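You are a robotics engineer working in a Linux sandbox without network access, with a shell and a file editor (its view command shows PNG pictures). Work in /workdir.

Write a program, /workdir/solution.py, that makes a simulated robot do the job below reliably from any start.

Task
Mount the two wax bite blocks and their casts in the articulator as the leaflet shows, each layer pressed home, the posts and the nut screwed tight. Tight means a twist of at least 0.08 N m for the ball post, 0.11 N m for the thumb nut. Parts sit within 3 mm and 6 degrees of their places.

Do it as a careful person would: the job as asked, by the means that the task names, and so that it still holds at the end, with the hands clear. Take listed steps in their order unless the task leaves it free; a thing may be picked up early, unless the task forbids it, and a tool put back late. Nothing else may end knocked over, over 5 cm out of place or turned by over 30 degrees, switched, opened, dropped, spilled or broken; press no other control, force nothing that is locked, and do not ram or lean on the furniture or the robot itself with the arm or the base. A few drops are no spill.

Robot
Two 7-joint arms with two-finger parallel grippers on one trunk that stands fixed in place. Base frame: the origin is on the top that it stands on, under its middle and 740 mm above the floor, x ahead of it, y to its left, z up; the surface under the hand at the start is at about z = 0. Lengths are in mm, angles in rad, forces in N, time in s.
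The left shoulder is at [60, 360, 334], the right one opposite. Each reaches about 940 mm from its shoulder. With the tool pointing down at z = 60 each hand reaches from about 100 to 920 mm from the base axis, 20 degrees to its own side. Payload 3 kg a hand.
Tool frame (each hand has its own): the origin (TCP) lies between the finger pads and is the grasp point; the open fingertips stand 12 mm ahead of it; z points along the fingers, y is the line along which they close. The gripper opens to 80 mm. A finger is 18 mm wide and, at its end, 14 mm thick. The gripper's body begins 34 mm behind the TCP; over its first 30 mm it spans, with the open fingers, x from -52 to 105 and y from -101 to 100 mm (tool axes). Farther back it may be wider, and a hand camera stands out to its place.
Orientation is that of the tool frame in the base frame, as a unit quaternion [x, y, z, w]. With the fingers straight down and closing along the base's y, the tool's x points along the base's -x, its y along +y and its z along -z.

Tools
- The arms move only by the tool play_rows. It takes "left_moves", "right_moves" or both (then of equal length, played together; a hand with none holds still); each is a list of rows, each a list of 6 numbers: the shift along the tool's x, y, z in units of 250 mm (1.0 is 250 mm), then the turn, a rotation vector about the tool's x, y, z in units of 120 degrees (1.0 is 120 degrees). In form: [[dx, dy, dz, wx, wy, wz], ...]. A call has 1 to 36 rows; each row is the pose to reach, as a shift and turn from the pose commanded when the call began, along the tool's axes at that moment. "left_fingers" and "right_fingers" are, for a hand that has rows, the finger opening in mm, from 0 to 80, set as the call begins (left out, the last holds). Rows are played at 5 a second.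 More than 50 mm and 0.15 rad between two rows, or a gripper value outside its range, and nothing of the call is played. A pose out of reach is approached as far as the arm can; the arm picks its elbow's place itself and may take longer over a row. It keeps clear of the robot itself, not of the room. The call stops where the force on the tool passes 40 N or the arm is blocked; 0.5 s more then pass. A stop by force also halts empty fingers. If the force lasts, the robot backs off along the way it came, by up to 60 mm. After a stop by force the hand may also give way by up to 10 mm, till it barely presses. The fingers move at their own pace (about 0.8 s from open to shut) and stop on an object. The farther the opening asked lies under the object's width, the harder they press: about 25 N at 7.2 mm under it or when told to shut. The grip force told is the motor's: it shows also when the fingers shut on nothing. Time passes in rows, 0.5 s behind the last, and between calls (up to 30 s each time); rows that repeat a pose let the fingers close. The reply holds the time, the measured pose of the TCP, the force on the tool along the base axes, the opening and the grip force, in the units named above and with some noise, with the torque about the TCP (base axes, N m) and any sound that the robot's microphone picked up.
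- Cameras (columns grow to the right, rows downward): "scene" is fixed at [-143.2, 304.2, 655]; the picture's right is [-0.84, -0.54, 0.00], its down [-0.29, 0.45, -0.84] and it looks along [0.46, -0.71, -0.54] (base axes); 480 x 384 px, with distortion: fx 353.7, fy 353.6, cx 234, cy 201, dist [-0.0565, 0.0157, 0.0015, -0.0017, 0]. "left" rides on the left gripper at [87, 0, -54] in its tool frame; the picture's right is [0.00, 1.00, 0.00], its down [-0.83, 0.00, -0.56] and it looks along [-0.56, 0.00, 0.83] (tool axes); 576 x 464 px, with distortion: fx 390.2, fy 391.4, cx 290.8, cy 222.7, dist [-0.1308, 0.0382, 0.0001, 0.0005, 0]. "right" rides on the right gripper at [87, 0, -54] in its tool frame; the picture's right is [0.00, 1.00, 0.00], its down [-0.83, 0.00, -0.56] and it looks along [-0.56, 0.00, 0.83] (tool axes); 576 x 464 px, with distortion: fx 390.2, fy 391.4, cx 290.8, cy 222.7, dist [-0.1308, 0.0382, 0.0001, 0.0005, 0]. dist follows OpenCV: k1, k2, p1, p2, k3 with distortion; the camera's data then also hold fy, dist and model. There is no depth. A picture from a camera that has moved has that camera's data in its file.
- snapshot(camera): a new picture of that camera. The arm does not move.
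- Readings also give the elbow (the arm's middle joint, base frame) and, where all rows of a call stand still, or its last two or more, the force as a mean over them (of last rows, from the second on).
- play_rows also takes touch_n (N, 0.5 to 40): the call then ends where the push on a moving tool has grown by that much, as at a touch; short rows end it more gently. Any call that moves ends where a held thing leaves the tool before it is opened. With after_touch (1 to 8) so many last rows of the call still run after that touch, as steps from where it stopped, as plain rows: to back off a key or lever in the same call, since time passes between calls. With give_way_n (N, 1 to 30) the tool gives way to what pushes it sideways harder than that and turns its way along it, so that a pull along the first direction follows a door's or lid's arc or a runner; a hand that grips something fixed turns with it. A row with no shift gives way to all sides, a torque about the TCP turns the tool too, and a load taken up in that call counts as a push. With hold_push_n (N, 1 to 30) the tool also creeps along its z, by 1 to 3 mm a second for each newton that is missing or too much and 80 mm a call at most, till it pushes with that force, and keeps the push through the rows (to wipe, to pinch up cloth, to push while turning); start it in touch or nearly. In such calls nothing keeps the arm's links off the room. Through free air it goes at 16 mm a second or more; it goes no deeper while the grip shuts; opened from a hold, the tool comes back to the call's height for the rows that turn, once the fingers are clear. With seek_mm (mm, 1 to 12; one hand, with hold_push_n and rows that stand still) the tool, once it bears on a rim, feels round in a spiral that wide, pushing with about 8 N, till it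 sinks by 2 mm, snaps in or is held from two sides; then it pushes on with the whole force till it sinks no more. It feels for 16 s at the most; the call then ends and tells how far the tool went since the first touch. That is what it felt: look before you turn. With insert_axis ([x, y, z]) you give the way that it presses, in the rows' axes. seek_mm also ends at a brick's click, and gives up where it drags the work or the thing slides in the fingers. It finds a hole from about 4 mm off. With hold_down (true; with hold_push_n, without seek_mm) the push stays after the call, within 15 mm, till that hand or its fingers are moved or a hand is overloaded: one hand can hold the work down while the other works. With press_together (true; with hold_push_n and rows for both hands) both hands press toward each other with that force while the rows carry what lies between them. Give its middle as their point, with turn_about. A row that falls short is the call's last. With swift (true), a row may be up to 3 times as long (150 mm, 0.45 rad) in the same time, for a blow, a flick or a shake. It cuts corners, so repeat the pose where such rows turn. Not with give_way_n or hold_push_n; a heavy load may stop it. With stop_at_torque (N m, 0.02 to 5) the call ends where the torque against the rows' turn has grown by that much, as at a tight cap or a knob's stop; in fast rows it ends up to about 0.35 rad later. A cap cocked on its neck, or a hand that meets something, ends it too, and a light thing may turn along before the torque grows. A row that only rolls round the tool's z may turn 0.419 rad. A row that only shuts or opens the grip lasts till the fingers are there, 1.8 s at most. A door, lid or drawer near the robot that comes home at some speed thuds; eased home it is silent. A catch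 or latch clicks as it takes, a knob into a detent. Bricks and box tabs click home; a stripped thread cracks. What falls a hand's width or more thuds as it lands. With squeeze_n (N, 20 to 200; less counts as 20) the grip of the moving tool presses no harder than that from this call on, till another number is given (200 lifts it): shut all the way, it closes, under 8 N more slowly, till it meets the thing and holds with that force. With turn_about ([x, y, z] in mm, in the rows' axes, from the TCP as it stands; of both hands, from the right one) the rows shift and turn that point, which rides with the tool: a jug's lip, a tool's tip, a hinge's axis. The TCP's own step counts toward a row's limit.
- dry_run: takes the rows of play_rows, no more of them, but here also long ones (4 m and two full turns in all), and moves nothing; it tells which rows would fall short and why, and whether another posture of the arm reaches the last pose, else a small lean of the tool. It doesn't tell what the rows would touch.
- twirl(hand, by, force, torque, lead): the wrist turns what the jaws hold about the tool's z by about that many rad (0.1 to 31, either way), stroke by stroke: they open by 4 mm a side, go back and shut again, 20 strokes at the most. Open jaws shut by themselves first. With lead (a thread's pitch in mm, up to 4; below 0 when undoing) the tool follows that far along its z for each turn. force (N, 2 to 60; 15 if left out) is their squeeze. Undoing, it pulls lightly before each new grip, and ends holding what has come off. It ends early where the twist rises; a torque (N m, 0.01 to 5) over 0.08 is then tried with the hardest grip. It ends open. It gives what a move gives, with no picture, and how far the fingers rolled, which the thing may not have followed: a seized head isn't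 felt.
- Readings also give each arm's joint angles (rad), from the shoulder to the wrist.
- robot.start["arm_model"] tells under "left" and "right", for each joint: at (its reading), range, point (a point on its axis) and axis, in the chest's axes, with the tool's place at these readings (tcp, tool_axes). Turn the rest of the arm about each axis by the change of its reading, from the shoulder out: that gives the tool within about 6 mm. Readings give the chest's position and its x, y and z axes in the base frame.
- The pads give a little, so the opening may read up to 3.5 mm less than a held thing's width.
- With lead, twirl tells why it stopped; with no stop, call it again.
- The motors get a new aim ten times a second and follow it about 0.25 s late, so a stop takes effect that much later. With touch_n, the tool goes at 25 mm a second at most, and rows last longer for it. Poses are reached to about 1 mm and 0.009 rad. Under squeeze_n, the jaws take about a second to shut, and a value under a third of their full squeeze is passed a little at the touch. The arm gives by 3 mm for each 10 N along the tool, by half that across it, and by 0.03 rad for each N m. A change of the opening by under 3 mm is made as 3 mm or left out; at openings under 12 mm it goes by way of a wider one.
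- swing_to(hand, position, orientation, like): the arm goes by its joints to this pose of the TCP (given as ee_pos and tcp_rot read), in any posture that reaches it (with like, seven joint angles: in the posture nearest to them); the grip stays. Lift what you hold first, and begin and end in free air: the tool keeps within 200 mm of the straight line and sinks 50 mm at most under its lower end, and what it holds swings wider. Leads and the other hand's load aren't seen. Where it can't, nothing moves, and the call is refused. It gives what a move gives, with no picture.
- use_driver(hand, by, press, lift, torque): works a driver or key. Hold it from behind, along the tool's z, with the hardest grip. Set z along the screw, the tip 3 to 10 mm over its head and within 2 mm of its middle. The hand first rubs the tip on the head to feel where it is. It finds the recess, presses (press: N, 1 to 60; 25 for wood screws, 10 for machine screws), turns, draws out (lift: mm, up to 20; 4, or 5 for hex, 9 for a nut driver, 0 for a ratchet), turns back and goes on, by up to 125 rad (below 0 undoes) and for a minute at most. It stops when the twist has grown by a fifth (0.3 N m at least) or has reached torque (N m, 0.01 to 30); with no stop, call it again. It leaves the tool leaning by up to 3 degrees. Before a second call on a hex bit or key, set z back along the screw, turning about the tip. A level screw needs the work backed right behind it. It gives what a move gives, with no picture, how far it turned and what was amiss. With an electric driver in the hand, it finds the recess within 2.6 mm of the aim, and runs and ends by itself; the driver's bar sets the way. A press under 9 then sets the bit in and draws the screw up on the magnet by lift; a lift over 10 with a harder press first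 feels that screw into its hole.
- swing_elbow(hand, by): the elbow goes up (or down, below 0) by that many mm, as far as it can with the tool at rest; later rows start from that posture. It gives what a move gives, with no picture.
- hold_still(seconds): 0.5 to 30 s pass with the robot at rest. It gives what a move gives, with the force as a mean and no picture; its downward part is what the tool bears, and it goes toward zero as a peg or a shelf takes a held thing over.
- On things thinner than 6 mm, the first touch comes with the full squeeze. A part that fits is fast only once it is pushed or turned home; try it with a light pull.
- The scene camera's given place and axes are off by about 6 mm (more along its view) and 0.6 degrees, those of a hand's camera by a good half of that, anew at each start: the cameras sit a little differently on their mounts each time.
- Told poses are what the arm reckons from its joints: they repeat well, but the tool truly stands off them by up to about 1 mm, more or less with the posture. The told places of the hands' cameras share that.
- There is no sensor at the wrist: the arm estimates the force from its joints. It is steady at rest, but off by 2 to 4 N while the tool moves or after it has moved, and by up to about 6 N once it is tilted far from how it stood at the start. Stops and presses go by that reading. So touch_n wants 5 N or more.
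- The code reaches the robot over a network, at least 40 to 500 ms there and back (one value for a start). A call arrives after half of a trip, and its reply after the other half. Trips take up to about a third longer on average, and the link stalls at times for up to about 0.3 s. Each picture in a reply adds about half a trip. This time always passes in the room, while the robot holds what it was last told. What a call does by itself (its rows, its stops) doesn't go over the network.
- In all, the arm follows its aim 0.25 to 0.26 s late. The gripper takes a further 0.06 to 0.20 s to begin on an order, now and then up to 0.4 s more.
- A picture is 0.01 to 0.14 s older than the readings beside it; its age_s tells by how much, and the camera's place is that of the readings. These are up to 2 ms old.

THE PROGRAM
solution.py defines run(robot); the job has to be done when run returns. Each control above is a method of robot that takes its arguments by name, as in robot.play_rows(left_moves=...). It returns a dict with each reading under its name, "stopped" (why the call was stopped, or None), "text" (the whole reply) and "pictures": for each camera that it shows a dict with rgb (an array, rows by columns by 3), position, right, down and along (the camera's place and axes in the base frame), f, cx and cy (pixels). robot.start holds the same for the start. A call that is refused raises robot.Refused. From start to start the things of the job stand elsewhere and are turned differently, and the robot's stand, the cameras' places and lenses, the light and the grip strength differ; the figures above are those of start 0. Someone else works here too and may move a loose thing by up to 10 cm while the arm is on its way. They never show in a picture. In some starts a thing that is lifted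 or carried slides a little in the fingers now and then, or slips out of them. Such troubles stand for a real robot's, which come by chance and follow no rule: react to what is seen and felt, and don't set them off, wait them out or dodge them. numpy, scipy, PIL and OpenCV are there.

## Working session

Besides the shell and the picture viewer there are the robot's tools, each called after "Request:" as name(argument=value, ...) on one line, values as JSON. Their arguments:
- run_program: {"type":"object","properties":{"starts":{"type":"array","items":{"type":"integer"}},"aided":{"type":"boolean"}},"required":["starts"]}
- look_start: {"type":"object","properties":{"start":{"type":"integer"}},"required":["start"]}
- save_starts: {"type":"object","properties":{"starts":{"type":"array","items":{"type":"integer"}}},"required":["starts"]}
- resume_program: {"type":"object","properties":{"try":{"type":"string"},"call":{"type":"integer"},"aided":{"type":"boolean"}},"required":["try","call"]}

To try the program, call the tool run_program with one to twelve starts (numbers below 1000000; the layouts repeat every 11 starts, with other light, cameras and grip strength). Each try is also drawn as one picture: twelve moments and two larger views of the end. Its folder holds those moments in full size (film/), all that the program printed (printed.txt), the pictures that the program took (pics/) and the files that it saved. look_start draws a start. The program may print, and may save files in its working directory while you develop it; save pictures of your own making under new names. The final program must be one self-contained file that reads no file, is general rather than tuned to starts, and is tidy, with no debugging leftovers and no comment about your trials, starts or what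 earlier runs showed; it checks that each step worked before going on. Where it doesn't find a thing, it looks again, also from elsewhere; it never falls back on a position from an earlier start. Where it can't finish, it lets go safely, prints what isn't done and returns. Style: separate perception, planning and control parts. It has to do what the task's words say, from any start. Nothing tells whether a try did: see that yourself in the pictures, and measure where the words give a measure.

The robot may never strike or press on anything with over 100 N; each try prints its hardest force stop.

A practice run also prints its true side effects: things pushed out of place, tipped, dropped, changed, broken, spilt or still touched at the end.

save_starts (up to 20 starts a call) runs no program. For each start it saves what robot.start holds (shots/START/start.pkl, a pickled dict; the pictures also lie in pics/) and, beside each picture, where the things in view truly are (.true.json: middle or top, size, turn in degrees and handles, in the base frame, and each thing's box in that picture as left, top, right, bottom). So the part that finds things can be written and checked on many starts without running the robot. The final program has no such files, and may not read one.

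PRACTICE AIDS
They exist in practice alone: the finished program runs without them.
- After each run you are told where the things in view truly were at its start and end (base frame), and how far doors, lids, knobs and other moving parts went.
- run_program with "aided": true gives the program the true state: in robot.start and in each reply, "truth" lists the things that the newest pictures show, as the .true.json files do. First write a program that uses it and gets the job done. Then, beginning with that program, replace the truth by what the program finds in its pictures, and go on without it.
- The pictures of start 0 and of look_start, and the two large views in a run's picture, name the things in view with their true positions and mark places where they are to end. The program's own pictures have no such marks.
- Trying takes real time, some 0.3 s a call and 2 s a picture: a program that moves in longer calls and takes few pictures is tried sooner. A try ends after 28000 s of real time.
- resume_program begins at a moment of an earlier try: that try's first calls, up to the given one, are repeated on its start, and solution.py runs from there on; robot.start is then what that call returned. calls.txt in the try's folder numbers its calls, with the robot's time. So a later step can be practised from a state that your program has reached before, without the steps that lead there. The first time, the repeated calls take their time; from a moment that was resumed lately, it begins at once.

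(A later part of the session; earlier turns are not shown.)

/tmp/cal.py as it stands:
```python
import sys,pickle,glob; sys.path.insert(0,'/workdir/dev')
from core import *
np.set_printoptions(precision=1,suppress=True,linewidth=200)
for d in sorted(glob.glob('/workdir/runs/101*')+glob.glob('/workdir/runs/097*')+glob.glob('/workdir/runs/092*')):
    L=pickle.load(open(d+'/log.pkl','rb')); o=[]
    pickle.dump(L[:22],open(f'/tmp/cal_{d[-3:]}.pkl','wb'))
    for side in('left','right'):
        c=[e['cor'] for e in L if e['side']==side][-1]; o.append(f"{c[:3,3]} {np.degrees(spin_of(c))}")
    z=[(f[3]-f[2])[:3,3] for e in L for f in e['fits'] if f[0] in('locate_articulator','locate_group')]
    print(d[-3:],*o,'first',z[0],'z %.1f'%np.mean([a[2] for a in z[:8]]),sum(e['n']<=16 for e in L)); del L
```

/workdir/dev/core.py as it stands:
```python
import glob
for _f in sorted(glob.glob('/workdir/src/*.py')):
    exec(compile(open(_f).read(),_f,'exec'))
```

```bash
cd /workdir; cat src/35_survey.py
```

```text
# ----------------------------------------------------------------------------------------------
# Perception, part 3: what stands where
# ----------------------------------------------------------------------------------------------

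FEWEST_EDGE_POINTS = 100
TRUNK = np.c_[np.linspace((-30, 0, 0), (-90, 0, 500), 12), np.full(12, 65)]
LEAFLET_LEAN, LEAFLET_HEIGHT = 30.0, 270.0


def best_fit(fits):
    return max(fits, key=lambda fit: fit.support)


def camera_correction(views):
    """How a hand camera truly sits on its mount, told from where the finger pads show in pictures from one pose."""
    tool, camera = views[0].tool, views[0].camera
    scenes = [(view, finger_mesh(view.opening, (FINGER_PAD,)), []) for view in views]
    offsets = itertools.product((-5, 0, 5), (-9, -3, 3, 9), (-10, 0, 10))
    guesses = [camera @ shift(*offset) @ inverse(camera) @ tool for offset in offsets]
    fit = best_fit(fit_edges(scenes, guess, (2, 2, 4, 0.05, 0.05, 0.05), frame=camera) for guess in guesses)
    fit = fit_edges(scenes, fit.pose, (3, 3, 5, 0.25, 0.25, 0.3), frame=camera, search=False)
    return replace(fit, pose=inverse(CAMERA_MOUNT) @ inverse(fit.pose) @ camera)


def fit_widening(scenes, guess, doubt, frame=None):
    """Fit near the guess, and farther from it if that finds clearly more edges."""
    near, far = (fit_edges(scenes, guess, np.multiply(doubt, scale), frame) for scale in (1, 3))
    if far.support > near.support + 0.05:
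        return best_fit([near, fit_edges(scenes, far.pose, doubt, frame)])
    return near


def measure_held(view, part, in_hand):
    """The pose of a held part in the tool frame."""
    doubt = {"post": (1, 1, 1, 2, 1, 0), "incisal pin": (1, 1, 0.5, 2, 0.1, 0)}.get(part.kind, (2, 1, 1, 2.5, 2, 2))
    scenes, guess = [(view, part.mesh, [own_fingers(view)])], view.tool @ in_hand
    fit = fit_widening(scenes, guess, doubt, view.tool)
    for slide in (4, 8, 12, 16, 20, 24) if fit.support < 0.7 else ():
        slid = fit_edges(scenes, above(guess, -slide), np.add(doubt, (0, 0, 1, 0, 1, 0)), view.tool)
        fit = slid if slid.support > fit.support + 0.08 else fit
    if fit.support < 0.33:
        raise Setback(f"the {part.name} does not sit in the fingers as it was taken")
    return inverse(view.tool) @ fit.pose


def measure_tip(view, in_hand):
    """The held pin can swing about the line between the pads; how far it has, only its tip on a plain ground tells."""
    line = outline(view, PIN.mesh, view.tool @ in_hand, spacing=1.0)
    points, normals = (values[line.points[:, 2] < 5.1] for values in (line.points, line.normals))
    if len(points) < 6:
        return in_hand
    normals = normals * np.sign(((view.project(apply(view.tool @ in_hand, points))
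                                  - view.project(apply(view.tool @ in_hand, (0, 0, 8)))) * normals).sum(1, keepdims=True))

    def merit(pose):
        profiles = edge_profiles(view, view.project(apply(view.tool @ pose, points)), normals, 7)
        return profiles[:, 7].mean() - profiles[:, 11:].max(1).mean() / 2

    return max((turn("y", swing) @ in_hand for swing in np.arange(-5, 5, 0.1)), key=merit)


def resting_doubt(part, pose, reach):
    """How far a part that stands or lies on the bench, or stands in the rack, may be off a guess; and the frame of that."""
    if lies(pose):
        return (1, reach, reach, reach, 1, 0), pose @ shift(z=60)
    lean = 3.0 if part is PIN and pose[2, 3] < PIN.seat[2, 3] / 2 else 0.1
    return (reach, reach, 0.5, lean, lean, 0 if part.round else 1.5 * reach), pose


def union_mesh(parts):
    return Mesh(*[apply(part.seat, loft) for part in parts for loft in part.mesh.lofts])


def room_map(free, balls):
    """For each cell of the grid, how far it is to a cell that is not free or lies under a ball."""
    free = free.astype(np.uint8)
    for row, column, radius in np.rint(np.c_[balls[:, :2] - GRID[0, 0], balls[:, 3] + 1] / CELL).astype(int).tolist():
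        cv2.circle(free, (column, row), radius, 0, -1)
    return cv2.distanceTransform(free, cv2.DIST_L2, 5) * CELL


def in_map(cells, points):
    index = np.clip(np.rint((points - GRID[0, 0]) / CELL).astype(int), 0, np.subtract(cells.shape, 1))
    return cells[index[..., 0], index[..., 1]]


class Bench:
    """The poses of the parts, balls (x, y, z, radius) that fill everything else, and the cells of bare mat."""

    def __init__(self, pedestals):
        self.pedestals = pedestals
        self.things, self.fixtures, self.bare = {}, TRUNK, np.zeros(GRID.shape[:2], bool)

    # From above

    def survey(self, overview, mounted):
        """Find the articulator with its mounted parts, the loose parts, and what else is in the way."""
        built, loose = [BASE, *mounted], [part for part in LEAFLET if part not in mounted]
        base = self.find_stand(overview, BASE, union_mesh(built))
        found = {part: base @ part.seat for part in built}
        if any(part.kind in RACK_HOLES for part in loose):
            found[RACK] = self.find_stand(overview, RACK, RACK.mesh)
        self.find_loose(overview, found, [(part, *guess) for part in loose for guess in self.guesses(overview, part, found)])
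        self.find_loose(overview, found, [(part, *guess) for part in loose if part not in found and part.kind in LYING
                                          for guess in overview.rod_guesses(part.kind, base)])
        missing = [part.name for part in loose if part not in found]
        if missing:
            raise NotFound(f"not found: the {' and the '.join(missing)}")
        self.things.update(found)
        self.map_room(*overview.ground([(part.mesh, pose) for part, pose in self.things.items()]))

    def find_stand(self, overview, part, mesh):
        guesses = [pose for _, pose in overview.guesses(part.kind)] + ([self.things[part]] if part in self.things else [])
        fit = best_fit([Fit(NOWHERE), *(overview.fit(mesh, guess, *resting_doubt(part, guess, 3)) for guess in guesses)])
        if fit.support < 0.5:
            raise NotFound(f"not found: the {part.name}")
        return fit.pose

    def guesses(self, overview, part, found):
        """The (match, pose) pairs that are worth a fit: by hue and shape or in the rack, and where it was left."""
        if part.kind in RACK_HOLES:
            guesses = [(0.7, hole) for hole in rack_holes(part, found)]
        else:
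            guesses = overview.guesses(part.kind, found[BASE])
        if part in self.things and on_articulator(part, self.things):
            guesses.append((0.8, found[BASE] @ inverse(self.things[BASE]) @ self.things[part]))
        return guesses + [(0.75, pose) for other, pose in self.things.items() if other.kind == part.kind and pose[2, 3] < 2]

    def find_loose(self, overview, found, guesses):
        """Fit the (part, match, pose) guesses, and add the best one for each part and place to what is found."""
        hiders = [(part.mesh, pose) for part, pose in found.items() if part is RACK or on_articulator(part, found)]
        finds = [(on_articulator(part, {**found, part: fit.pose}), match + fit.support, part, fit.pose)
                 for part, match, guess in guesses
                 for fit in [overview.fit(part.mesh, guess, *resting_doubt(part, guess, 3), hiders)] if fit.support > 0.47]
        for _, merit, part, pose in sorted(finds, key=lambda find: find[:2], reverse=True):
            rivals = [found[other] for other in found if other is not RACK and not on_articulator(other, found)]
            if merit > 1.25 and part not in found and all(distance(pose, rival) > 15 for rival in rivals):
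                found[part] = self.by_keys(overview, part, pose)

    @staticmethod
    def by_keys(overview, part, pose):
        """A plate looks the same when turned half round, but for its keys."""
        if part.kind not in KEY_MARKS:
            return pose
        ways = [overview.fit(part.mesh, way, *resting_doubt(part, way, 3)).pose for way in (pose, pose @ turn("z", 180))]
        return max(ways, key=lambda way: overview.fit(KEY_MARKS[part.kind], way, (0.7, 0.7, 0.3, 0.1, 0.1, 2)).support)

    def map_room(self, mat, table):
        """The leaflet leans back from the far end of the mat. Other things are taken to be low near the articulator
        and tall away from it."""
        base, (x, y) = self.things[BASE][:2, 3], GRID.transpose(2, 0, 1)
        self.bare = mat > 0.5
        foot = np.median((x * self.bare).max(0)[np.abs(y[0] - base[1]) < 180])
        along, z = (side.ravel() for side in np.meshgrid(np.arange(-700, 700, 15), np.arange(0, LEAFLET_HEIGHT, 12)))
        leaflet = np.c_[foot + 11 + z * np.tan(np.radians(LEAFLET_LEAN)), along, z, np.full(len(z), 10)]
        taken = cv2.morphologyEx((mat + table < 0.5).astype(np.uint8), cv2.MORPH_OPEN, disc(2))
        cells = GRID[::6, ::6][taken[::6, ::6] > 0]
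        cells = cells[(cells[:, 0] < foot - 10) & (cdist(cells, self.pedestals[:, :2]).min(1) > 100)]
        heights = np.clip(1.5 * (np.linalg.norm(cells - base, axis=1) - 350), 30, 240)
        tops = np.c_[cells, heights - 9, np.full(len(cells), 9)]
        self.fixtures = joined([TRUNK, leaflet, tops, tops[heights > 100] * (1, 1, 0.55, 1)])

    def free_spots(self, part, *layouts):
        """Poses on the mat in which the part has most room in all of these layouts, the best first."""
        balls = joined([self.pedestals, self.fixtures, *(placed_balls(other.mesh, pose) for things in layouts
                                                         for other, pose in without(things, part).items())])
        balls = balls[balls[:, 2] < 200]
        to_any, to_tall = room_map(self.bare, balls), room_map(np.ones_like(self.bare), balls[balls[:, 2] + balls[:, 3] > 55])
        spots = GRID[::5, ::5][to_any[::5, ::5] > 10]
        spots, found = spots[np.linalg.norm(spots - self.things[BASE][:2, 3], axis=1) < 400], []
        fallen = lies(self.things[part])
        for yaw in (0,) if part.round and not fallen else yaw_of(self.things[part]) + np.arange(0, 360, 45):
            rest = turn("z", yaw) @ (LYING[part.kind] if fallen else np.eye(4))
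            room = in_map(to_any, spots[:, None] + placed_balls(part.mesh, rest)[:, :2]).min(1)
            merit = np.where(room > 8, np.minimum(room, 30) + np.minimum(in_map(to_tall, spots), 125) / 2, 0)
            for rank in range(8):
                if merit.max(initial=0) > 0:
                    spot = spots[merit.argmax()]
                    found.append((rank, -merit.max(), shift(*spot) @ rest))
                    merit[np.linalg.norm(spots - spot, axis=1) < 45] = 0
        return [pose for *_, pose in sorted(found, key=lambda item: item[:2])]

    # From close by

    def hiders(self, view, *parts):
        """The bodies that may hide these parts."""
        return [own_fingers(view), *((other.mesh, pose) for other, pose in self.things.items()
                                     if other not in parts and distance(pose, self.things[parts[0]]) < 220)]

    def locate(self, view, part, doubt=None, pivot=0.0):
        """Measure a part near where it is taken to be; its lean is in doubt about a point so far up its axis."""
        guess = self.things[part]
        doubt, frame = (doubt, guess @ shift(z=pivot)) if doubt else resting_doubt(part, guess, 2.5)
        fit = fit_widening([(view, part.mesh, self.hiders(view, part))], guess, doubt, frame)
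        if fit.support < 0.4:
            raise Setback(f"the {part.name} is not where it was")
        self.things[part] = fit.pose
        return fit.pose

    def locate_resting(self, view, part):
        """Measure a part that is to be taken; the foot of one in the rack is where its hole is."""
        if rack_hole_at(part, self.things[part], self.things) is None:
            return self.locate(view, part)
        self.locate(view, RACK)
        self.things[part] = min(rack_holes(part, self.things), key=functools.partial(distance, self.things[part]))
        return self.locate(view, part, (0.3, 0.3, 0.05, 3, 3, 0) if part is PIN else (1, 1, 0.5, 0.1, 0.1, 0), 15)

    def locate_articulator(self, view, part):
        """Measure the base together with what has been mounted on it before this part."""
        base = self.locate_group(view, before(part), at_height(level(self.things[BASE]), 0.2), (2, 2, 0.7, 0.05, 0.05, 1), 0)
        self.things.update({other: base @ other.seat for other in before(part)})

    def locate_group(self, view, parts, guess, doubt, pivot):
        """Where the base would stand if these parts sat exactly on their seats, judged at the height of the pivot.
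        If too little of them is in view to tell, the guess stands."""
        fit = fit_edges([(view, union_mesh(parts), self.hiders(view, *parts))], guess, doubt, above(guess, pivot))
        if fit.count < FEWEST_EDGE_POINTS:
            return guess
        if fit.support < 0.36:
            raise Setback("the articulator is not where it was")
        return above(level(fit.pose @ shift(z=pivot)), -pivot)

    def locate_stack(self, view):
        """Measure the firm parts of the articulator and, apart from them, the upper layers, which can turn on the wax."""
        built = {part: inverse(self.things[BASE]) @ pose for part, pose in self.things.items()
                 if part is not RACK and on_articulator(part, self.things)}
        self.locate_articulator(view, TOP_PLATE)
        firm = [part for part in FIRM if part in built]
        base = self.locate_group(view, firm, self.things[BASE], (1.5, 1.5, 0.7, 0.3, 0.3, 0.5), 140)
        self.things.update({part: base @ pose for part, pose in built.items()})
        upper = self.locate_group(view, UPPER, base, (1.5, 1.5, 0.7, 0.5, 0.5, 3), 110)
        self.things.update({part: upper @ part.seat for part in UPPER})
        return self.things[TOP_PLATE]

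    def inspect(self, view, part):
        """Measure a part that has been put on the articulator, and the articulator in the same picture."""
        self.locate_articulator(view, part)
        if part is PIN:
            self.things[PIN] = seat_of(PIN, self.things)
            return self.locate(view, PIN, (1.2, 1.2, 1, 0.1, 0.1, 0))
        return self.locate(view, part, (1, 1, 2, 1, 1, 0 if part.round else 2))
```

```bash
cd /workdir; cat src/60_job.py | head -420
```

```text
# ----------------------------------------------------------------------------------------------
# Handling: both arms, moving about and moving parts
# ----------------------------------------------------------------------------------------------

@dataclass
class Load:
    """A part in a hand, with its pose in the tool frame and the hold and pose in which it was taken."""
    arm: Arm
    part: Part
    in_hand: np.ndarray
    hold: Hold
    origin: np.ndarray

    @property
    def pose(self):
        return self.arm.pose @ self.in_hand

    def tool_for(self, goal, hold):
        """The tool pose that brings the part to the goal; a round part may turn so that the hand stays as planned."""
        yaw = yaw_of(hold.pose @ self.in_hand) if self.part.round else 0
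        return goal @ turn("z", yaw) @ inverse(self.in_hand)


class Hands:
    def __init__(self, robot):
        self.sounds = []
        self.arms = {side: Arm(robot, side, self.sounds) for side in ("left", "right")}
        self.bench = Bench(joined(arm.chain.column() for arm in self.arms.values()))
        self.planner = Planner({side: arm.chain for side, arm in self.arms.items()}, self.bench)
        self.things = self.bench.things
        self.load = None

    # Getting about

    def swing(self, arm, joints):
        """Go to a posture; if there is no direct way, by way of the parking place."""
        try:
            self.swing_directly(arm, joints)
        except Blocked:
            self.swing_directly(arm, self.planner.parks[arm.side])
            self.swing_directly(arm, joints)

    def swing_directly(self, arm, joints):
        if np.abs(arm.joints - joints).max() < 0.05:
            return
        load = self.load if self.load and self.load.arm is arm else None
        space = self.planner.space(arm.side, without(self.things, load and load.part))
        way = space.route(arm.joints, joints, arm.opening, load and (load.part.mesh, load.in_hand))
        if way is None:
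            raise Blocked(f"there is no free way for the {arm.side} arm")
        risen, _, goal = arm.chain.forward([*way, joints])[0]
        if distance(arm.pose, risen) > 5 and not arm.glide(risen, pace=15):
            raise Setback(f"the {arm.side} hand was stopped as it rose")
        arm.swing(way[1])
        if distance(arm.pose, goal) > 5:
            roomy = space.way_gap(joints, arm.opening, None) > 15
            if not (arm.glide(goal, pace=15) if roomy else arm.creep(goal)):
                raise Setback(f"the {arm.side} hand was stopped as it sank")

    def park(self, arm):
        self.swing(arm, self.planner.parks[arm.side])

    def hover(self, arm, tool, height):
        """Bring the tool over a pose, in a posture from which it can go straight down."""
        self.park(next(other for other in self.arms.values() if other is not arm))
        joints, strain = arm.chain.postures(*(above(tool, z) for z in (height, height / 2, 0)))
        if not np.isfinite(strain[0]):
            raise Blocked(f"the {arm.side} arm does not reach")
        self.swing(arm, joints[0])
        self.check_load()
        if not arm.can_reach(tool):
            raise Blocked(f"the {arm.side} arm cannot go down there")

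    def approach(self, part, hold):
        """Bring the open hand over a part and return the arm with its picture."""
        arm = self.arms[hold.side]
        arm.open_to(hold.grip.opening)
        with self.planner.trying(part, hold):
            self.hover(arm, self.things[part] @ hold.pose, HOVER)
        return arm, arm.look()

    # Looking round

    def get_ready(self):
        """Park the arms and find out how their cameras sit."""
        for arm in sorted(self.arms.values(), key=lambda arm: -arm.pose[0, 3]):
            arm.glide(at_height(arm.pose, max(arm.pose[2, 3], 380)))
            arm.swing(self.planner.parks[arm.side])
        for arm in self.arms.values():
            fits = []
            while len(fits) < 3 and not any(fit.support > 0.5 for fit in fits):
                if fits:
                    arm.glide(shift(60, 0, -40) @ arm.pose @ turn("z", 25))
                views = []
                for opening in (20, 50, 80):
                    arm.open_to(opening)
                    views.append(arm.look())
                fits.append(camera_correction(views))
            arm.correction = best_fit(fits).pose

    def overview(self, x, offset):
        """Pictures from straight above along the bench; each arm takes those of its side."""
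        shots = []
        for side, ys in (("left", (80, 320, 560)), ("right", (-160, -400, -640))):
            arm, views = self.arms[side], []
            self.park(self.arms["right" if side == "left" else "left"])
            arm.open_to(80)
            for y in ys:
                camera = pose_of((x, y + offset, 450), [[0, 1, 0], [1, 0, 0], [0, 0, -1]])
                joints, strain = arm.chain.postures(camera @ inverse(CAMERA_MOUNT))
                if np.isfinite(strain[0]):
                    with contextlib.suppress(Blocked):
                        self.swing(arm, joints[0])
                        views.append(arm.look())
            if views and arm.mat is None:
                arm.mat = mat_hue(views)
            shots += [(view, arm.mat) for view in views]
        return Overview(shots)

    def survey(self, mounted):
        """Find everything anew; if something is missing, look again from elsewhere."""
        for station in ((330, 0), (400, 120)):
            with contextlib.suppress(NotFound):
                return self.bench.survey(self.overview(*station), mounted)
        self.bench.survey(self.overview(260, -60), mounted)

    # Taking and setting down

    def check_load(self):
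        if self.load and self.load.arm.opening < 4:
            part, self.load = self.load.part, None
            raise Setback(f"the {part.name} slipped out of the fingers")

    def take(self, part, hold):
        arm, view = self.approach(part, hold)
        seen = self.bench.locate_resting(view, part)
        with self.planner.trying(part, hold):
            if not arm.creep(above(seen @ hold.pose, 30), seen @ hold.pose):
                raise Blocked(f"the hand did not get down to the {part.name}")
        arm.grasp(part.squeeze)
        if abs(arm.opening - hold.grip.width) > (8 if hold.grip.rough else 5):
            raise Setback(f"the fingers did not close on the {part.name} as they should")
        self.load = Load(arm, part, inverse(arm.pose) @ seen, hold, seen)
        return arm

    def pick_up(self, part, hold):
        arm, height = self.take(part, hold), lift_height(part, self.things)
        up = np.array([0, 0, 1]) if lies(self.load.origin) else self.load.origin[:3, 2]
        if not arm.creep(shift(*height * up) @ arm.pose, touch=20):
            raise Setback(f"the {part.name} was held back as it was lifted")
        self.check_load()

    def look_at_load(self):
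        load = self.load
        self.check_load()
        view = load.arm.look()
        load.in_hand = measure_held(view, load.part, load.in_hand)
        self.things[load.part] = load.pose
        return view

    def let_go(self):
        load, self.load = self.load, None
        self.things[load.part] = load.pose
        self.back_off(load.arm, load.hold.grip.opening)

    @staticmethod
    def back_off(arm, opening):
        arm.open_to(opening)
        arm.creep(above(arm.pose, HOVER), touch=20)

    def set_down(self, spot, hold):
        load, arm = self.load, self.load.arm
        self.hover(arm, spot @ hold.pose, HOVER)
        view = self.look_at_load()
        in_rack = rack_hole_at(load.part, spot, self.things) is not None
        if in_rack:
            self.bench.locate(view, RACK)
            spot = rack_hole_at(load.part, spot, self.things)
            load.in_hand = measure_tip(view, load.in_hand) if load.part is PIN else load.in_hand
        tool = load.tool_for(spot, hold)
        if arm.creep(above(tool, 4), touch=6 if in_rack else 9):
            arm.ease(arm.press(5, tool[2, 3] - 4))
        elif in_rack:
            arm.seek(8)
        if arm.pose[2, 3] > tool[2, 3] + 8:
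            raise Setback(f"the spot for the {load.part.name} is not free")
        self.let_go()
        self.things[load.part] = spot

    def relocate(self, move):
        """Bring a loose part to another spot."""
        if move.part is BASE:
            return self.shift_base(move)
        if not move.take.grip.width:
            return self.drag(move)
        self.pick_up(move.part, move.take)
        with self.planner.trying(move.part, move.put):
            return self.set_down(move.goal, move.put)

    def shift_base(self, move):
        """The base is heavy, so it is only raised a little."""
        arm = self.take(BASE, move.take)
        goal = self.load.tool_for(at_height(move.goal, self.load.origin[2, 3]), move.put)
        arm.glide(above(arm.pose, 1.5), above(goal, 1.5), goal, pace=4, spin_pace=2)
        self.let_go()
        self.bench.locate(arm.look(), BASE)

    def drag(self, move):
        """Slide a part along under the shut fingertips; should it stay behind, another touch is chosen next time."""
        arm, view = self.approach(move.part, move.take)
        tool = self.bench.locate(view, move.part) @ move.take.pose
        self.planner.ban(move.part, move.take)
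        if not arm.creep(above(tool, 6)):
            raise Setback(f"the hand did not get down to the {move.part.name}")
        arm.press(8, tool[2, 3] - 8, step=0.8)
        arm.glide(shift(*(move.goal @ move.take.pose - tool)[:2, 3]) @ arm.pose, pace=3, rest=2)
        self.back_off(arm, 0)
        self.things[move.part] = move.goal
        self.bench.locate(arm.look(), move.part)

    def come_clear(self):
        """After a setback: put back what is held, and lift the hands off the work."""
        load = self.load
        if load and load.part is not BASE:
            with contextlib.suppress(Setback):
                self.check_load()
                load.arm.creep(above(load.arm.pose, load.part.lead_in + 10), touch=20)
                self.set_down(*self.planner.resting_place(load.part, load.origin, load.hold, self.things))
        if self.load:
            self.load.arm.creep(at_height(self.load.arm.pose, self.load.hold.pose[2, 3]), touch=6)
            self.let_go()
        for arm in self.arms.values():
            if arm.pose[2, 3] < 200:
                self.back_off(arm, min(80, arm.opening + 8 * arm.gripping))


# ----------------------------------------------------------------------------------------------
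# The job
# ----------------------------------------------------------------------------------------------

class Job(Hands):
    ATTEMPTS = 8

    def __init__(self, robot):
        super().__init__(robot)
        self.mounted, self.loose_before = [], 0

    def run(self):
        try:
            self.get_ready()
            self.survey([])
            self.persist(self.make_room)
            for part in LEAFLET:
                self.persist(self.mount, part)
                self.mounted.append(part)
                self.loose_before = self.loose_fits(part)
                if part in (NUT, PIN):
                    self.settle()
            print("The articulator is assembled." if self.home(NUT) else "Not done: a layer was not heard to snap home.")
        except Setback as setback:
            undone = ", ".join(part.name for part in LEAFLET[len(self.mounted):])
            print(f"Stopped: {setback}. Not done: {undone or 'pressing the layers home at the end'}.")
        for arm in self.arms.values():
            with contextlib.suppress(Setback):
                self.park(arm)

    def persist(self, step, *arguments):
        """Do a step; after a setback come clear, look at everything anew and try again."""
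        for attempts_left in reversed(range(self.ATTEMPTS)):
            try:
                return step(*arguments)
            except Setback as setback:
                self.come_clear()
                if not attempts_left:
                    raise
                print(f"Trying again: {setback}.")
                self.survey(self.mounted)

    def make_room(self):
        for _ in range(4):
            move = self.planner.towards_room(self.things)
            if not move.take:
                break
            self.relocate(move)

    def mount(self, part):
        if not seated(part, self.things, part.thread + 2):
            self.put_on(self.bring(part))
            if not seated(part, self.things, part.thread + 2):
                raise Setback(f"the {part.name} did not land on its seat")
        if part.thread:
            self.tighten(part)
        if part is NUT:
            self.untwist()
        elif part.push:
            self.press_home(part)
        if part is TOP_PLATE:
            self.straighten()
        if not seated(part, self.things):
            raise Setback(f"the {part.name} is not down on its seat")

    def settle(self):
        """See to it that the layers sit straight and home under the tight nut. Where pressing does not get them there,
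        the top arm is clamped askew, and is let find its place anew."""
        for attempt in range(6):
            in_place = self.persist(self.stack_in_place)
            if in_place and self.home(NUT):
                break
            if attempt or not in_place:
                self.persist(self.untwist, 1)
            self.persist(self.press_home, NUT)

    def stack_in_place(self):
        _, view = self.approach(NUT, self.planner.mounted_hold(NUT, self.things, [NUT.push]))
        self.bench.locate_stack(view)
        return seated(TOP_PLATE, self.things)

    # Putting a part on

    def bring(self, part):
        """Take the part and hold it over its seat; returns the hold for putting it on."""
        for _ in range(6):
            move = self.planner.towards_mounting(part, self.things)
            if not move.take:
                break
            if move.part is part and distance(move.goal, seat_of(part, self.things)) < 1:
                self.pick_up(part, move.take)
                with self.planner.trying(part, move.put):
                    self.hover(self.load.arm, move.goal @ move.put.pose, approach_height(part))
                return move.put
            self.relocate(move)
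        self.planner.banned.clear()
        raise Setback(f"there is no room to take the {part.name} and put it on")

    def aim(self, hold):
        """Hold the load just over its seat, measure both in one picture, and return the tool pose for the seat.
        The pin is held beside its hole for that, where its tip shows against the plain top arm; in the hold for a
        fallen pin neither of them is in view."""
        load, part = self.load, self.load.part
        self.look_at_load()
        station = above(seat_of(part, self.things) @ shift(y=20 * (part is PIN)), part.lead_in + 7)
        if not load.arm.creep(load.tool_for(station, hold)):
            raise Setback(f"the {part.name} touched something on its way")
        view = self.look_at_load()
        if part is PIN and hold.tilt in FOR_LYING:
            return load.tool_for(seat_of(part, self.things), hold)
        self.bench.locate_articulator(view, part)
        seat = seat_of(part, self.things)
        if part is PIN:
            load.in_hand = measure_tip(view, load.in_hand)
            seat[:2, 3] = apply(self.bench.locate(view, TOP_ARM, (1, 1, 0.1, 0.1, 0.1, 1)), (*PEG, 17))[:2]
        return load.tool_for(seat, hold)

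    def lower(self, tool):
        """Bring the load down, feeling its way where it enters and where it lands; returns how high it stayed."""
        arm, part, floor = self.load.arm, self.load.part, tool[2, 3]
        arm.arrive(above(tool, part.lead_in + 5), pace=5)
        arm.creep(above(tool, part.lead_in), touch=6)
        for _ in range(4):
            last = arm.pose[2, 3] < floor + 14
            bottom = floor + (part.drop or -3) if last else arm.pose[2, 3] - 9
            load = arm.press(part.force, bottom, 0.7 if part in ON_WAX else 1.2, lambda: part.snaps and self.home(part))
            if last or load[2] >= part.force:
                break
            if not arm.glide(at_height(arm.pose, floor + 4), pace=2.5, touch_n=7):
                arm.glide(above(arm.pose, 3), rest=2)
        height = arm.pose[2, 3] - floor
        arm.ease(load)
        return height

    def feel_down(self, tool, play):
        """Lower the load, and where it lands on a rim, try again close by; returns whether it is safe to let go.
        A screw has also caught where it sinks clearly deeper than beside."""
        arm, part, heights = self.load.arm, self.load.part, []
        for place in hops(tool, play):
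            heights.append(self.lower(place))
            self.check_load()
            caught = max(part.caught, max(heights) - 1.5 if part.thread else 0)
            if heights[-1] < caught or (part.snaps and self.home(part)):
                return True
            arm.creep(above(arm.pose, part.lead_in + 5 - heights[-1]), touch=20)
            if heights[0] < caught:
                return self.lower(tool) < caught
        return False

    def put_on(self, hold):
        """The pin swings in the fingers when it misses its hole, so it is aimed anew before it is tried close by."""
        arm, part = self.load.arm, self.load.part
        plays = (0, 0, part.play) if part is PIN else (part.play, part.play)
        if not any(self.feel_down(self.aim(hold), play) for play in plays):
            raise Setback(f"the {part.name} does not go down onto its seat")
        self.let_go()
        self.bench.inspect(arm.look(), part)

    # Pressing home

    def loose_fits(self, part):
        """How many of the push fits up to this part have not been heard to snap home, or have popped out since."""
        fits = sum(other.snaps for other in {*self.mounted, part})
        return max(0, fits - self.sounds.count("snap") + self.sounds.count("pop"))

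    def home(self, part):
        """Whether the part has snapped home with no layer popping out; under the nut all of them have to be home."""
        return self.loose_fits(part) <= (0 if part is NUT else self.loose_before)

    def press_home(self, part):
        """Push on a part with the fingertips until it is home. The wax pops out of its joints under a side load, and
        goes home again once the nut is pushed; that is done at its front, so that the posts do not take the load."""
        for force in part.presses:
            if self.home(part):
                break
            hold = self.planner.mounted_hold(part, self.things, [part.push])
            arm, view = self.approach(part, hold)
            self.bench.inspect(view, part)
            tool = seat_of(part, self.things) @ level(off_seat(part, self.things)) @ hold.pose
            arm.creep(above(tool, 6))
            arm.press(force, tool[2, 3] - 10, until=lambda: self.home(part))
            arm.glide(above(arm.pose, 20), pace=2.5)
```

```bash
cd /workdir; cat src/60_job.py | sed -n '421,900p'
```

```text
            arm.creep(above(tool, HOVER), touch=20)
            self.bench.inspect(arm.look(), part)

    # Screwing

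    def over_screw(self, part):
        """Bring the open hand down round a screw; returns the arm, its pose at the seat, the height and the stroke.
        The nut is turned about the axis that it should have, since its stud stands on the wax, which gives."""
        hold, stroke = self.planner.turning(part, self.things)
        height = np.clip(off_seat(part, self.things)[2, 3], 0, part.thread)
        self.things[part] = above(seat_of(part, self.things), height)
        arm, view = self.approach(part, hold)
        if part is NUT:
            self.bench.locate_stack(view)
        axis = seat_of(part, self.things) if part is NUT else self.bench.inspect(view, part)
        tool = seat_of(part, self.things) @ hold.pose
        tool[:2, 3] = apply(axis, (0, 0, hold.pose[2, 3]))[:2]
        arm.creep(above(tool, height))
        return arm, tool, height, arm.free_stroke(stroke)

    def tighten(self, part):
        """Screw a part down its stud, stroke by stroke, until it takes the torque."""
        arm, tool, height, stroke = self.over_screw(part)
        for turned in range(0, int(360 * (part.thread / PITCH + 5)), stroke):
            if arm.gripping:
                arm.open_to(part.grips[0].opening)
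            arm.glide(above(tool, max(0, height - turned * PITCH / 360)), spin_pace=8.4, rest=2)
            if arm.twirl(stroke, 20, part.torque):
                self.back_off(arm, part.grips[0].opening)
                view = arm.look()
                self.bench.inspect(view, part)
                return self.bench.locate_stack(view) if part is NUT else None
        raise Setback(f"the {part.name} does not get tight")

    def untwist(self, at_least=0):
        """The nut can drag the upper layers round; then slacken it, set them straight and tighten it again."""
        for count in range(3):
            if count >= at_least and not askew(self.things):
                break
            arm, tool, _, stroke = self.over_screw(NUT)
            arm.glide(arm.pose @ turn("z", min(stroke, 50)), rest=2)
            arm.grasp(NUT.squeeze)
            arm.glide(arm.pose @ turn("z", -min(stroke, 50)), spin_pace=3, rest=2)
            self.back_off(arm, NUT.grips[0].opening)
            self.straighten()
            self.tighten(NUT)

    def straighten(self):
        """While the top plate sits askew: raise it a little with the layers that hang on it, and move it back."""
        for _ in range(3):
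            if not askew(self.things):
                break
            hold = self.planner.mounted_hold(TOP_PLATE, self.things, [ASTRIDE_TOP_ARM])
            arm, view = self.approach(TOP_PLATE, hold)
            seen = self.bench.locate_stack(view)
            if not askew(self.things):
                break
            if not arm.creep(above(seen @ hold.pose, 20), seen @ hold.pose):
                raise Setback(f"the hand did not get down to the {TOP_PLATE.name}")
            arm.grasp(TOP_PLATE.squeeze)
            goal = seat_of(TOP_PLATE, self.things) @ turn("z", -0.2 * yaw_of(off_seat(TOP_PLATE, self.things)))
            arm.glide(above(arm.pose, 2.8), pace=0.7, rest=2)
            arm.glide(at_height(goal, seen[2, 3]) @ inverse(seen) @ arm.pose, pace=0.7, spin_pace=1, rest=2)
            arm.glide(above(arm.pose, -2.8), pace=0.7, rest=2)
            self.back_off(arm, hold.grip.opening)
            self.bench.locate_stack(arm.look())


def run(robot):
    Job(robot).run()
```

```bash
cd /workdir; sed -i "s#+glob.glob('/workdir/runs/092\*')##" /tmp/cal.py; time python3 /tmp/cal.py; cat dev/rig.py dev/stub.py
```

```text
103 [1.2 1.2 4.4] [ 0.1 -0.2 -0. ] [2.7 0.4 3.1] [0.1 0.1 0.3] first [-0.7 -0.1 -1.1] z -0.1 6
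110 [3.4 1.2 3.2] [ 0.   0.2 -0.2] [-1.6 -1.5 -1. ] [-0.1  0.1 -0.1] first [0.1 0.1 0.3] z 0.2 6
111 [-1.8  1.  -0.3] [-0.1  0.   0.1] [ 0.1  4.  -4.1] [0.1 0.1 0.1] first [ 1.6 -0.5 -0.2] z -0.5 6
112 [-0.4  0.   1. ] [-0.1  0.1 -0.2] [ 0.3 -3.8  0.6] [ 0.   0.4 -0.1] first [ 1.6 -0.9 -0.6] z -0.7 6
113 [-0.7  1.2 -1.2] [ 0.1 -0.1 -0.1] [3.7 1.3 1. ] [ 0.2 -0.1 -0. ] first [ 0.3 -0.1 -0.3] z -0.3 6
114 [ 2.5  2.5 -1. ] [ 0.   0.3 -0. ] [-0.7 -0.9  6.4] [ 0.1 -0.   0.2] first [-0.8  0.2 -0.8] z -0.1 6
115 [ 1.  -3.7 -2.2] [-0.1  0.1 -0.1] [ 0.   3.9 -3.2] [0.3 0.2 0.2] first [-1.   0.3  0. ] z -0.2 6
118 [ 1.2  0.4 -6.5] [-0.   0.2 -0.1] [-1.2 -2.1 -1.8] [0.  0.  0.2] first [-0.6  0.1 -0.7] z -0.2 6
119 [-0.8 -0.5 -4.6] [ 0.2 -0.1 -0. ] [-3.3  2.1 -5.8] [-0.   0.  -0.1] first [ 2.  -0.7 -0.3] z -0.5 6
120 [ 1.1 -2.5  1.1] [-0.   0.  -0.1] [0.4 2.  5.2] [ 0.1 -0.2  0. ] first [ 0.5 -0.6 -0.3] z -0.4 6
121 [-3.5  1.6  0.7] [ 0.  -0.   0.6] [-3.5  0.2 -1.1] [ 0.1  0.1 -0.2] first [-0.3  0.3  0.6] z 0.6 6
122 [-2.5 -0.9 -5. ] [ 0.1  0.1 -0.3] [-0.1 -0.1 -2.2] [ 0.1 -0.3 -0.1] first [ 0.5 -1.7 -0.4] z -0.5 6
123 [-1.5  2.  -6.1] [ 0.2 -0.1 -0.1] [-1.1  2.  -0.9] [0.1 0.1 0.1] first [ 0.4 -0.7  0.1] z -0.2 6
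124 [-4.5  3.5 -8.2] [0.2 0.2 0. ] [ 2.2 -4.5 -1.6] [-0.   0.1  0.1] first [ 1.7 -5.1 -2.6] z -2.6 6
125 [2.  2.4 7.6] [-0.   0.  -0.3] [ 1.2 -1.   2.2] [ 0.   0.  -0.1] first [-0.6  0.4 -1.3] z -0.5 6
126 [0.4 1.6 2.1] [-0.2 -0.2  0.3] [ 3.2 -1.2  2.3] [0.1 0.2 0.2] first [-0.9  0.2 -0.4] z -0.3 6
"""Development harness: traces the job into trace.txt, logs pictures and fits, prints a short summary."""
import sys,time,pickle,os,re,traceback,glob,shutil; sys.path.insert(0,'/workdir/dev')
import core
from lib2 import *
np.set_printoptions(precision=1,suppress=True,linewidth=220)
LOG=[]; R=None; OUT=open('trace.txt','w',buffering=1); J=None
def say(*a): print(f'[{R.n} {R.now:.0f}s]',*a,file=OUT)
def fmt(h): return f'{h.side[0]} w{h.grip.width:.0f}{"a" if h.grip.aside else ""} y{h.yaw:.0f} t{h.tilt} r{h.roll:.0f}' if h else '-'
def show(x):
    if isinstance(x,Part): return x.name
    if isinstance(x,Hold): return fmt(x)
    if isinstance(x,Arm): return x.side
    if isinstance(x,Move): return f'<{x.part.name} {x.cost:.1f} {fmt(x.take)} > {fmt(x.put)} @{show(x.goal)}>'
    if isinstance(x,np.ndarray): return str(np.r_[x[:3,3],yaw_of(x),lean_of(x)]) if x.shape==(4,4) else str(x)
    if isinstance(x,(tuple,list)): return '('+', '.join(map(show,x))+')'
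    if isinstance(x,float): return f'{x:.2f}'
    if isinstance(x,(View,dict,Overview)) or callable(x): return '.'
    return str(x)[:60]
def trace(cls,*names,after=False):
    for n in names:
        def wrap_(f,n=n):
            def g(self,*a,**k):
                if not after: say(n,*map(show,a))
                o=f(self,*a,**k)
                if after and o is not None: say(n,*map(show,a),'->',show(o))
                return o
            return g
        if hasattr(cls,n): setattr(cls,n,wrap_(getattr(cls,n)))
def watch_fit(name):
    f0=getattr(core,name)
    def fit(scenes,pose,doubt,frame=None,**k):
        f=f0(scenes,pose,doubt,frame,**k); who=sys._getframe(1).f_code.co_name; fr=pose if frame is None else frame
        if who in('<genexpr>','fit','fit_widening'): return f
        say(f'     fit {who} s={f.support:.2f} n={f.count} d={xyzr(inverse(fr)@f.pose@inverse(pose)@fr)}')
        if LOG: LOG[-1]['fits'].append((who,scenes[0][1].lofts,pose,f.pose,f.support,[(m.lofts,p) for m,p in scenes[0][2][:2]]))
        return f
    setattr(core,name,fit)
watch_fit('fit_edges'); watch_fit('fit_widening')
class Rig(Spy):
    def __init__(s,r,n=0): super().__init__(r); s.n=n; s.now=0
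    def __getattr__(s,name):
        f=getattr(s.r,name)
        def g(**k):
            s.n+=1
            try: o=f(**k)
            except s.Refused as e: say(f'   ! refused {name}:',e); raise
            s.take(o); s.last=o; s.now=o.get('time') or s.now
            if name=='dry_run' and 'fall short' in o['text']: say('   ! dry',o['text'][:300])
            e=extra(o['text']) if name not in('snapshot','dry_run') else ' '.join(name+' '+h for h in re.findall('heard:.*',o['text']))
            if e.strip() and not(name=='twirl' and 'stopped' not in e and 'heard' not in e): say('   !',e[:200])
            return o
        return g
_look=Arm.look
def look(a):
    v=_look(a); LOG.append(dict(pic=R.last['pictures'][a.side],cor=a.correction,w=a.opening,truth=R.last.get('truth'),side=a.side,n=R.n,fits=[])); return v
Arm.look=look
_press=Arm.press
def press_(a,limit,floor,*r,**k):
    F0=a.force; g=a.glide; rows=[]
    def glide(*x,**y):
        o=g(*x,**y); rows.append(f'{a.pose[2,3]-floor:.1f}:{(a.force-F0)[2]:.0f}({np.linalg.norm((a.force-F0)[:2]):.0f})'); return o
    a.glide=glide
    try: o=_press(a,limit,floor,*r,**k)
    finally: del a.glide
    say('   press over floor',' '.join(rows)); return o
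Arm.press=press_
_grasp=Arm.grasp
def grasp(a,sq): _grasp(a,sq); say(f'   grasp w={a.opening} f={R.last[a.side+"_grasp_force"]}')
Arm.grasp=grasp
_init=Setback.__init__
def init(s,*a): _init(s,*a); say('SETBACK',*a)
Setback.__init__=init
def truth_line(parts):
    if 'base' not in R.T: return ''
    B=inverse(tpose(R.T['base'])); o=[]
    for p in parts:
        ts=[t for t in (R.__dict__.get('posts',[]) if p.kind=='post' else [R.T.get(p.kind)]) if t]
        if not ts: continue
        d,t=min(((inverse(p.seat)@B@tpose(dict(t,yaw=t.get('yaw',0))),t) for t in ts),key=lambda x:np.linalg.norm(x[0][:3,3]))
        o.append(f"{p.kind[:3]+p.kind.split()[-1][0]} {d[0,3]:.0f},{d[1,3]:.0f},{d[2,3]:.0f}"+('' if p.round else f' y{yaw_of(d):.0f}')+(f" t{t.get('tilt')}" if t.get('tilt') else ''))
    return ' | '.join(o)
_mount=Job.mount
def mount(j,part):
    say('=====',part.name); _mount(j,part); say('TRUE',truth_line([*j.mounted,part]),'loose',j.loose_fits(part))
    pickle.dump(dict(n=R.n,things={k.name:v for k,v in j.things.items()},fix=j.bench.fixtures,bare=j.bench.bare,arms={k:(a.correction,a.mat) for k,a in j.arms.items()},sounds=j.sounds,off=j.loose_fits(part)),open(f'state{len(j.mounted)+1}.pkl','wb'))
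Job.mount=mount
trace(Hands,'take','drag','set_down','survey','come_clear'); trace(Job,'put_on','tighten','press_home','straighten')
trace(Planner,'towards_mounting','towards_room','turning','mounted_hold',after=True); trace(Job,'lower',after=True)
_inspect=Bench.inspect
def inspect(b,view,part):
    o=_inspect(b,view,part); say('inspect',part.name,show(off_seat(part,b.things))); return o
Bench.inspect=inspect
def begin(robot,n=0):
    global R,J
    R=Rig(robot,n); J=Job(R); return J
def restore(j,run,done):
    s=pickle.load(open(f'/workdir/runs/{run}/state{done}.pkl','rb')); R.n=s['n']
    j.things.update({p:s['things'][p.name] for p in(BASE,RACK,*LEAFLET)}); j.bench.fixtures,j.bench.bare=s['fix'],s['bare']; j.mounted+=LEAFLET[:done]; j.sounds+=s['sounds']; j.loose_before=s['off']
    for k,a in j.arms.items(): a.correction,a.mat=s['arms'][k]
def finish():
    pickle.dump(LOG,open('log.pkl','wb')); print(f'{R.now:.0f}s',J.sounds.count('snap'),'snaps',J.sounds.count('pop'),'pops',J.sounds.count('thud'),'thuds',truth_line(LEAFLET))
def run(robot):
    j=begin(robot)
    try: j.run()
    except Exception: traceback.print_exc(file=OUT); print(traceback.format_exc()[-400:])
    finally: finish()
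_stack=Bench.locate_stack
def stack(b,view):
    o=_stack(b,view); say('stack',show(off_seat(TOP_PLATE,b.things)),'TRUE',truth_line(LEAFLET[2:6]+(TOP_ARM,))); return o
Bench.locate_stack=stack
def resume(robot,run,done,extra=lambda j:None):
    j=begin(robot); restore(j,run,done); extra(j)
    try:
        for part in LEAFLET[done:]:
            j.persist(j.mount,part); j.mounted.append(part); j.loose_before=j.loose_fits(part)
    except Exception: traceback.print_exc(file=OUT); print(traceback.format_exc()[-400:])
    finally: finish()
import sys; sys.path.insert(0,'/workdir/dev')
from rig import run
real	0m4.166s
user	0m1.380s
sys	0m1.644s
```

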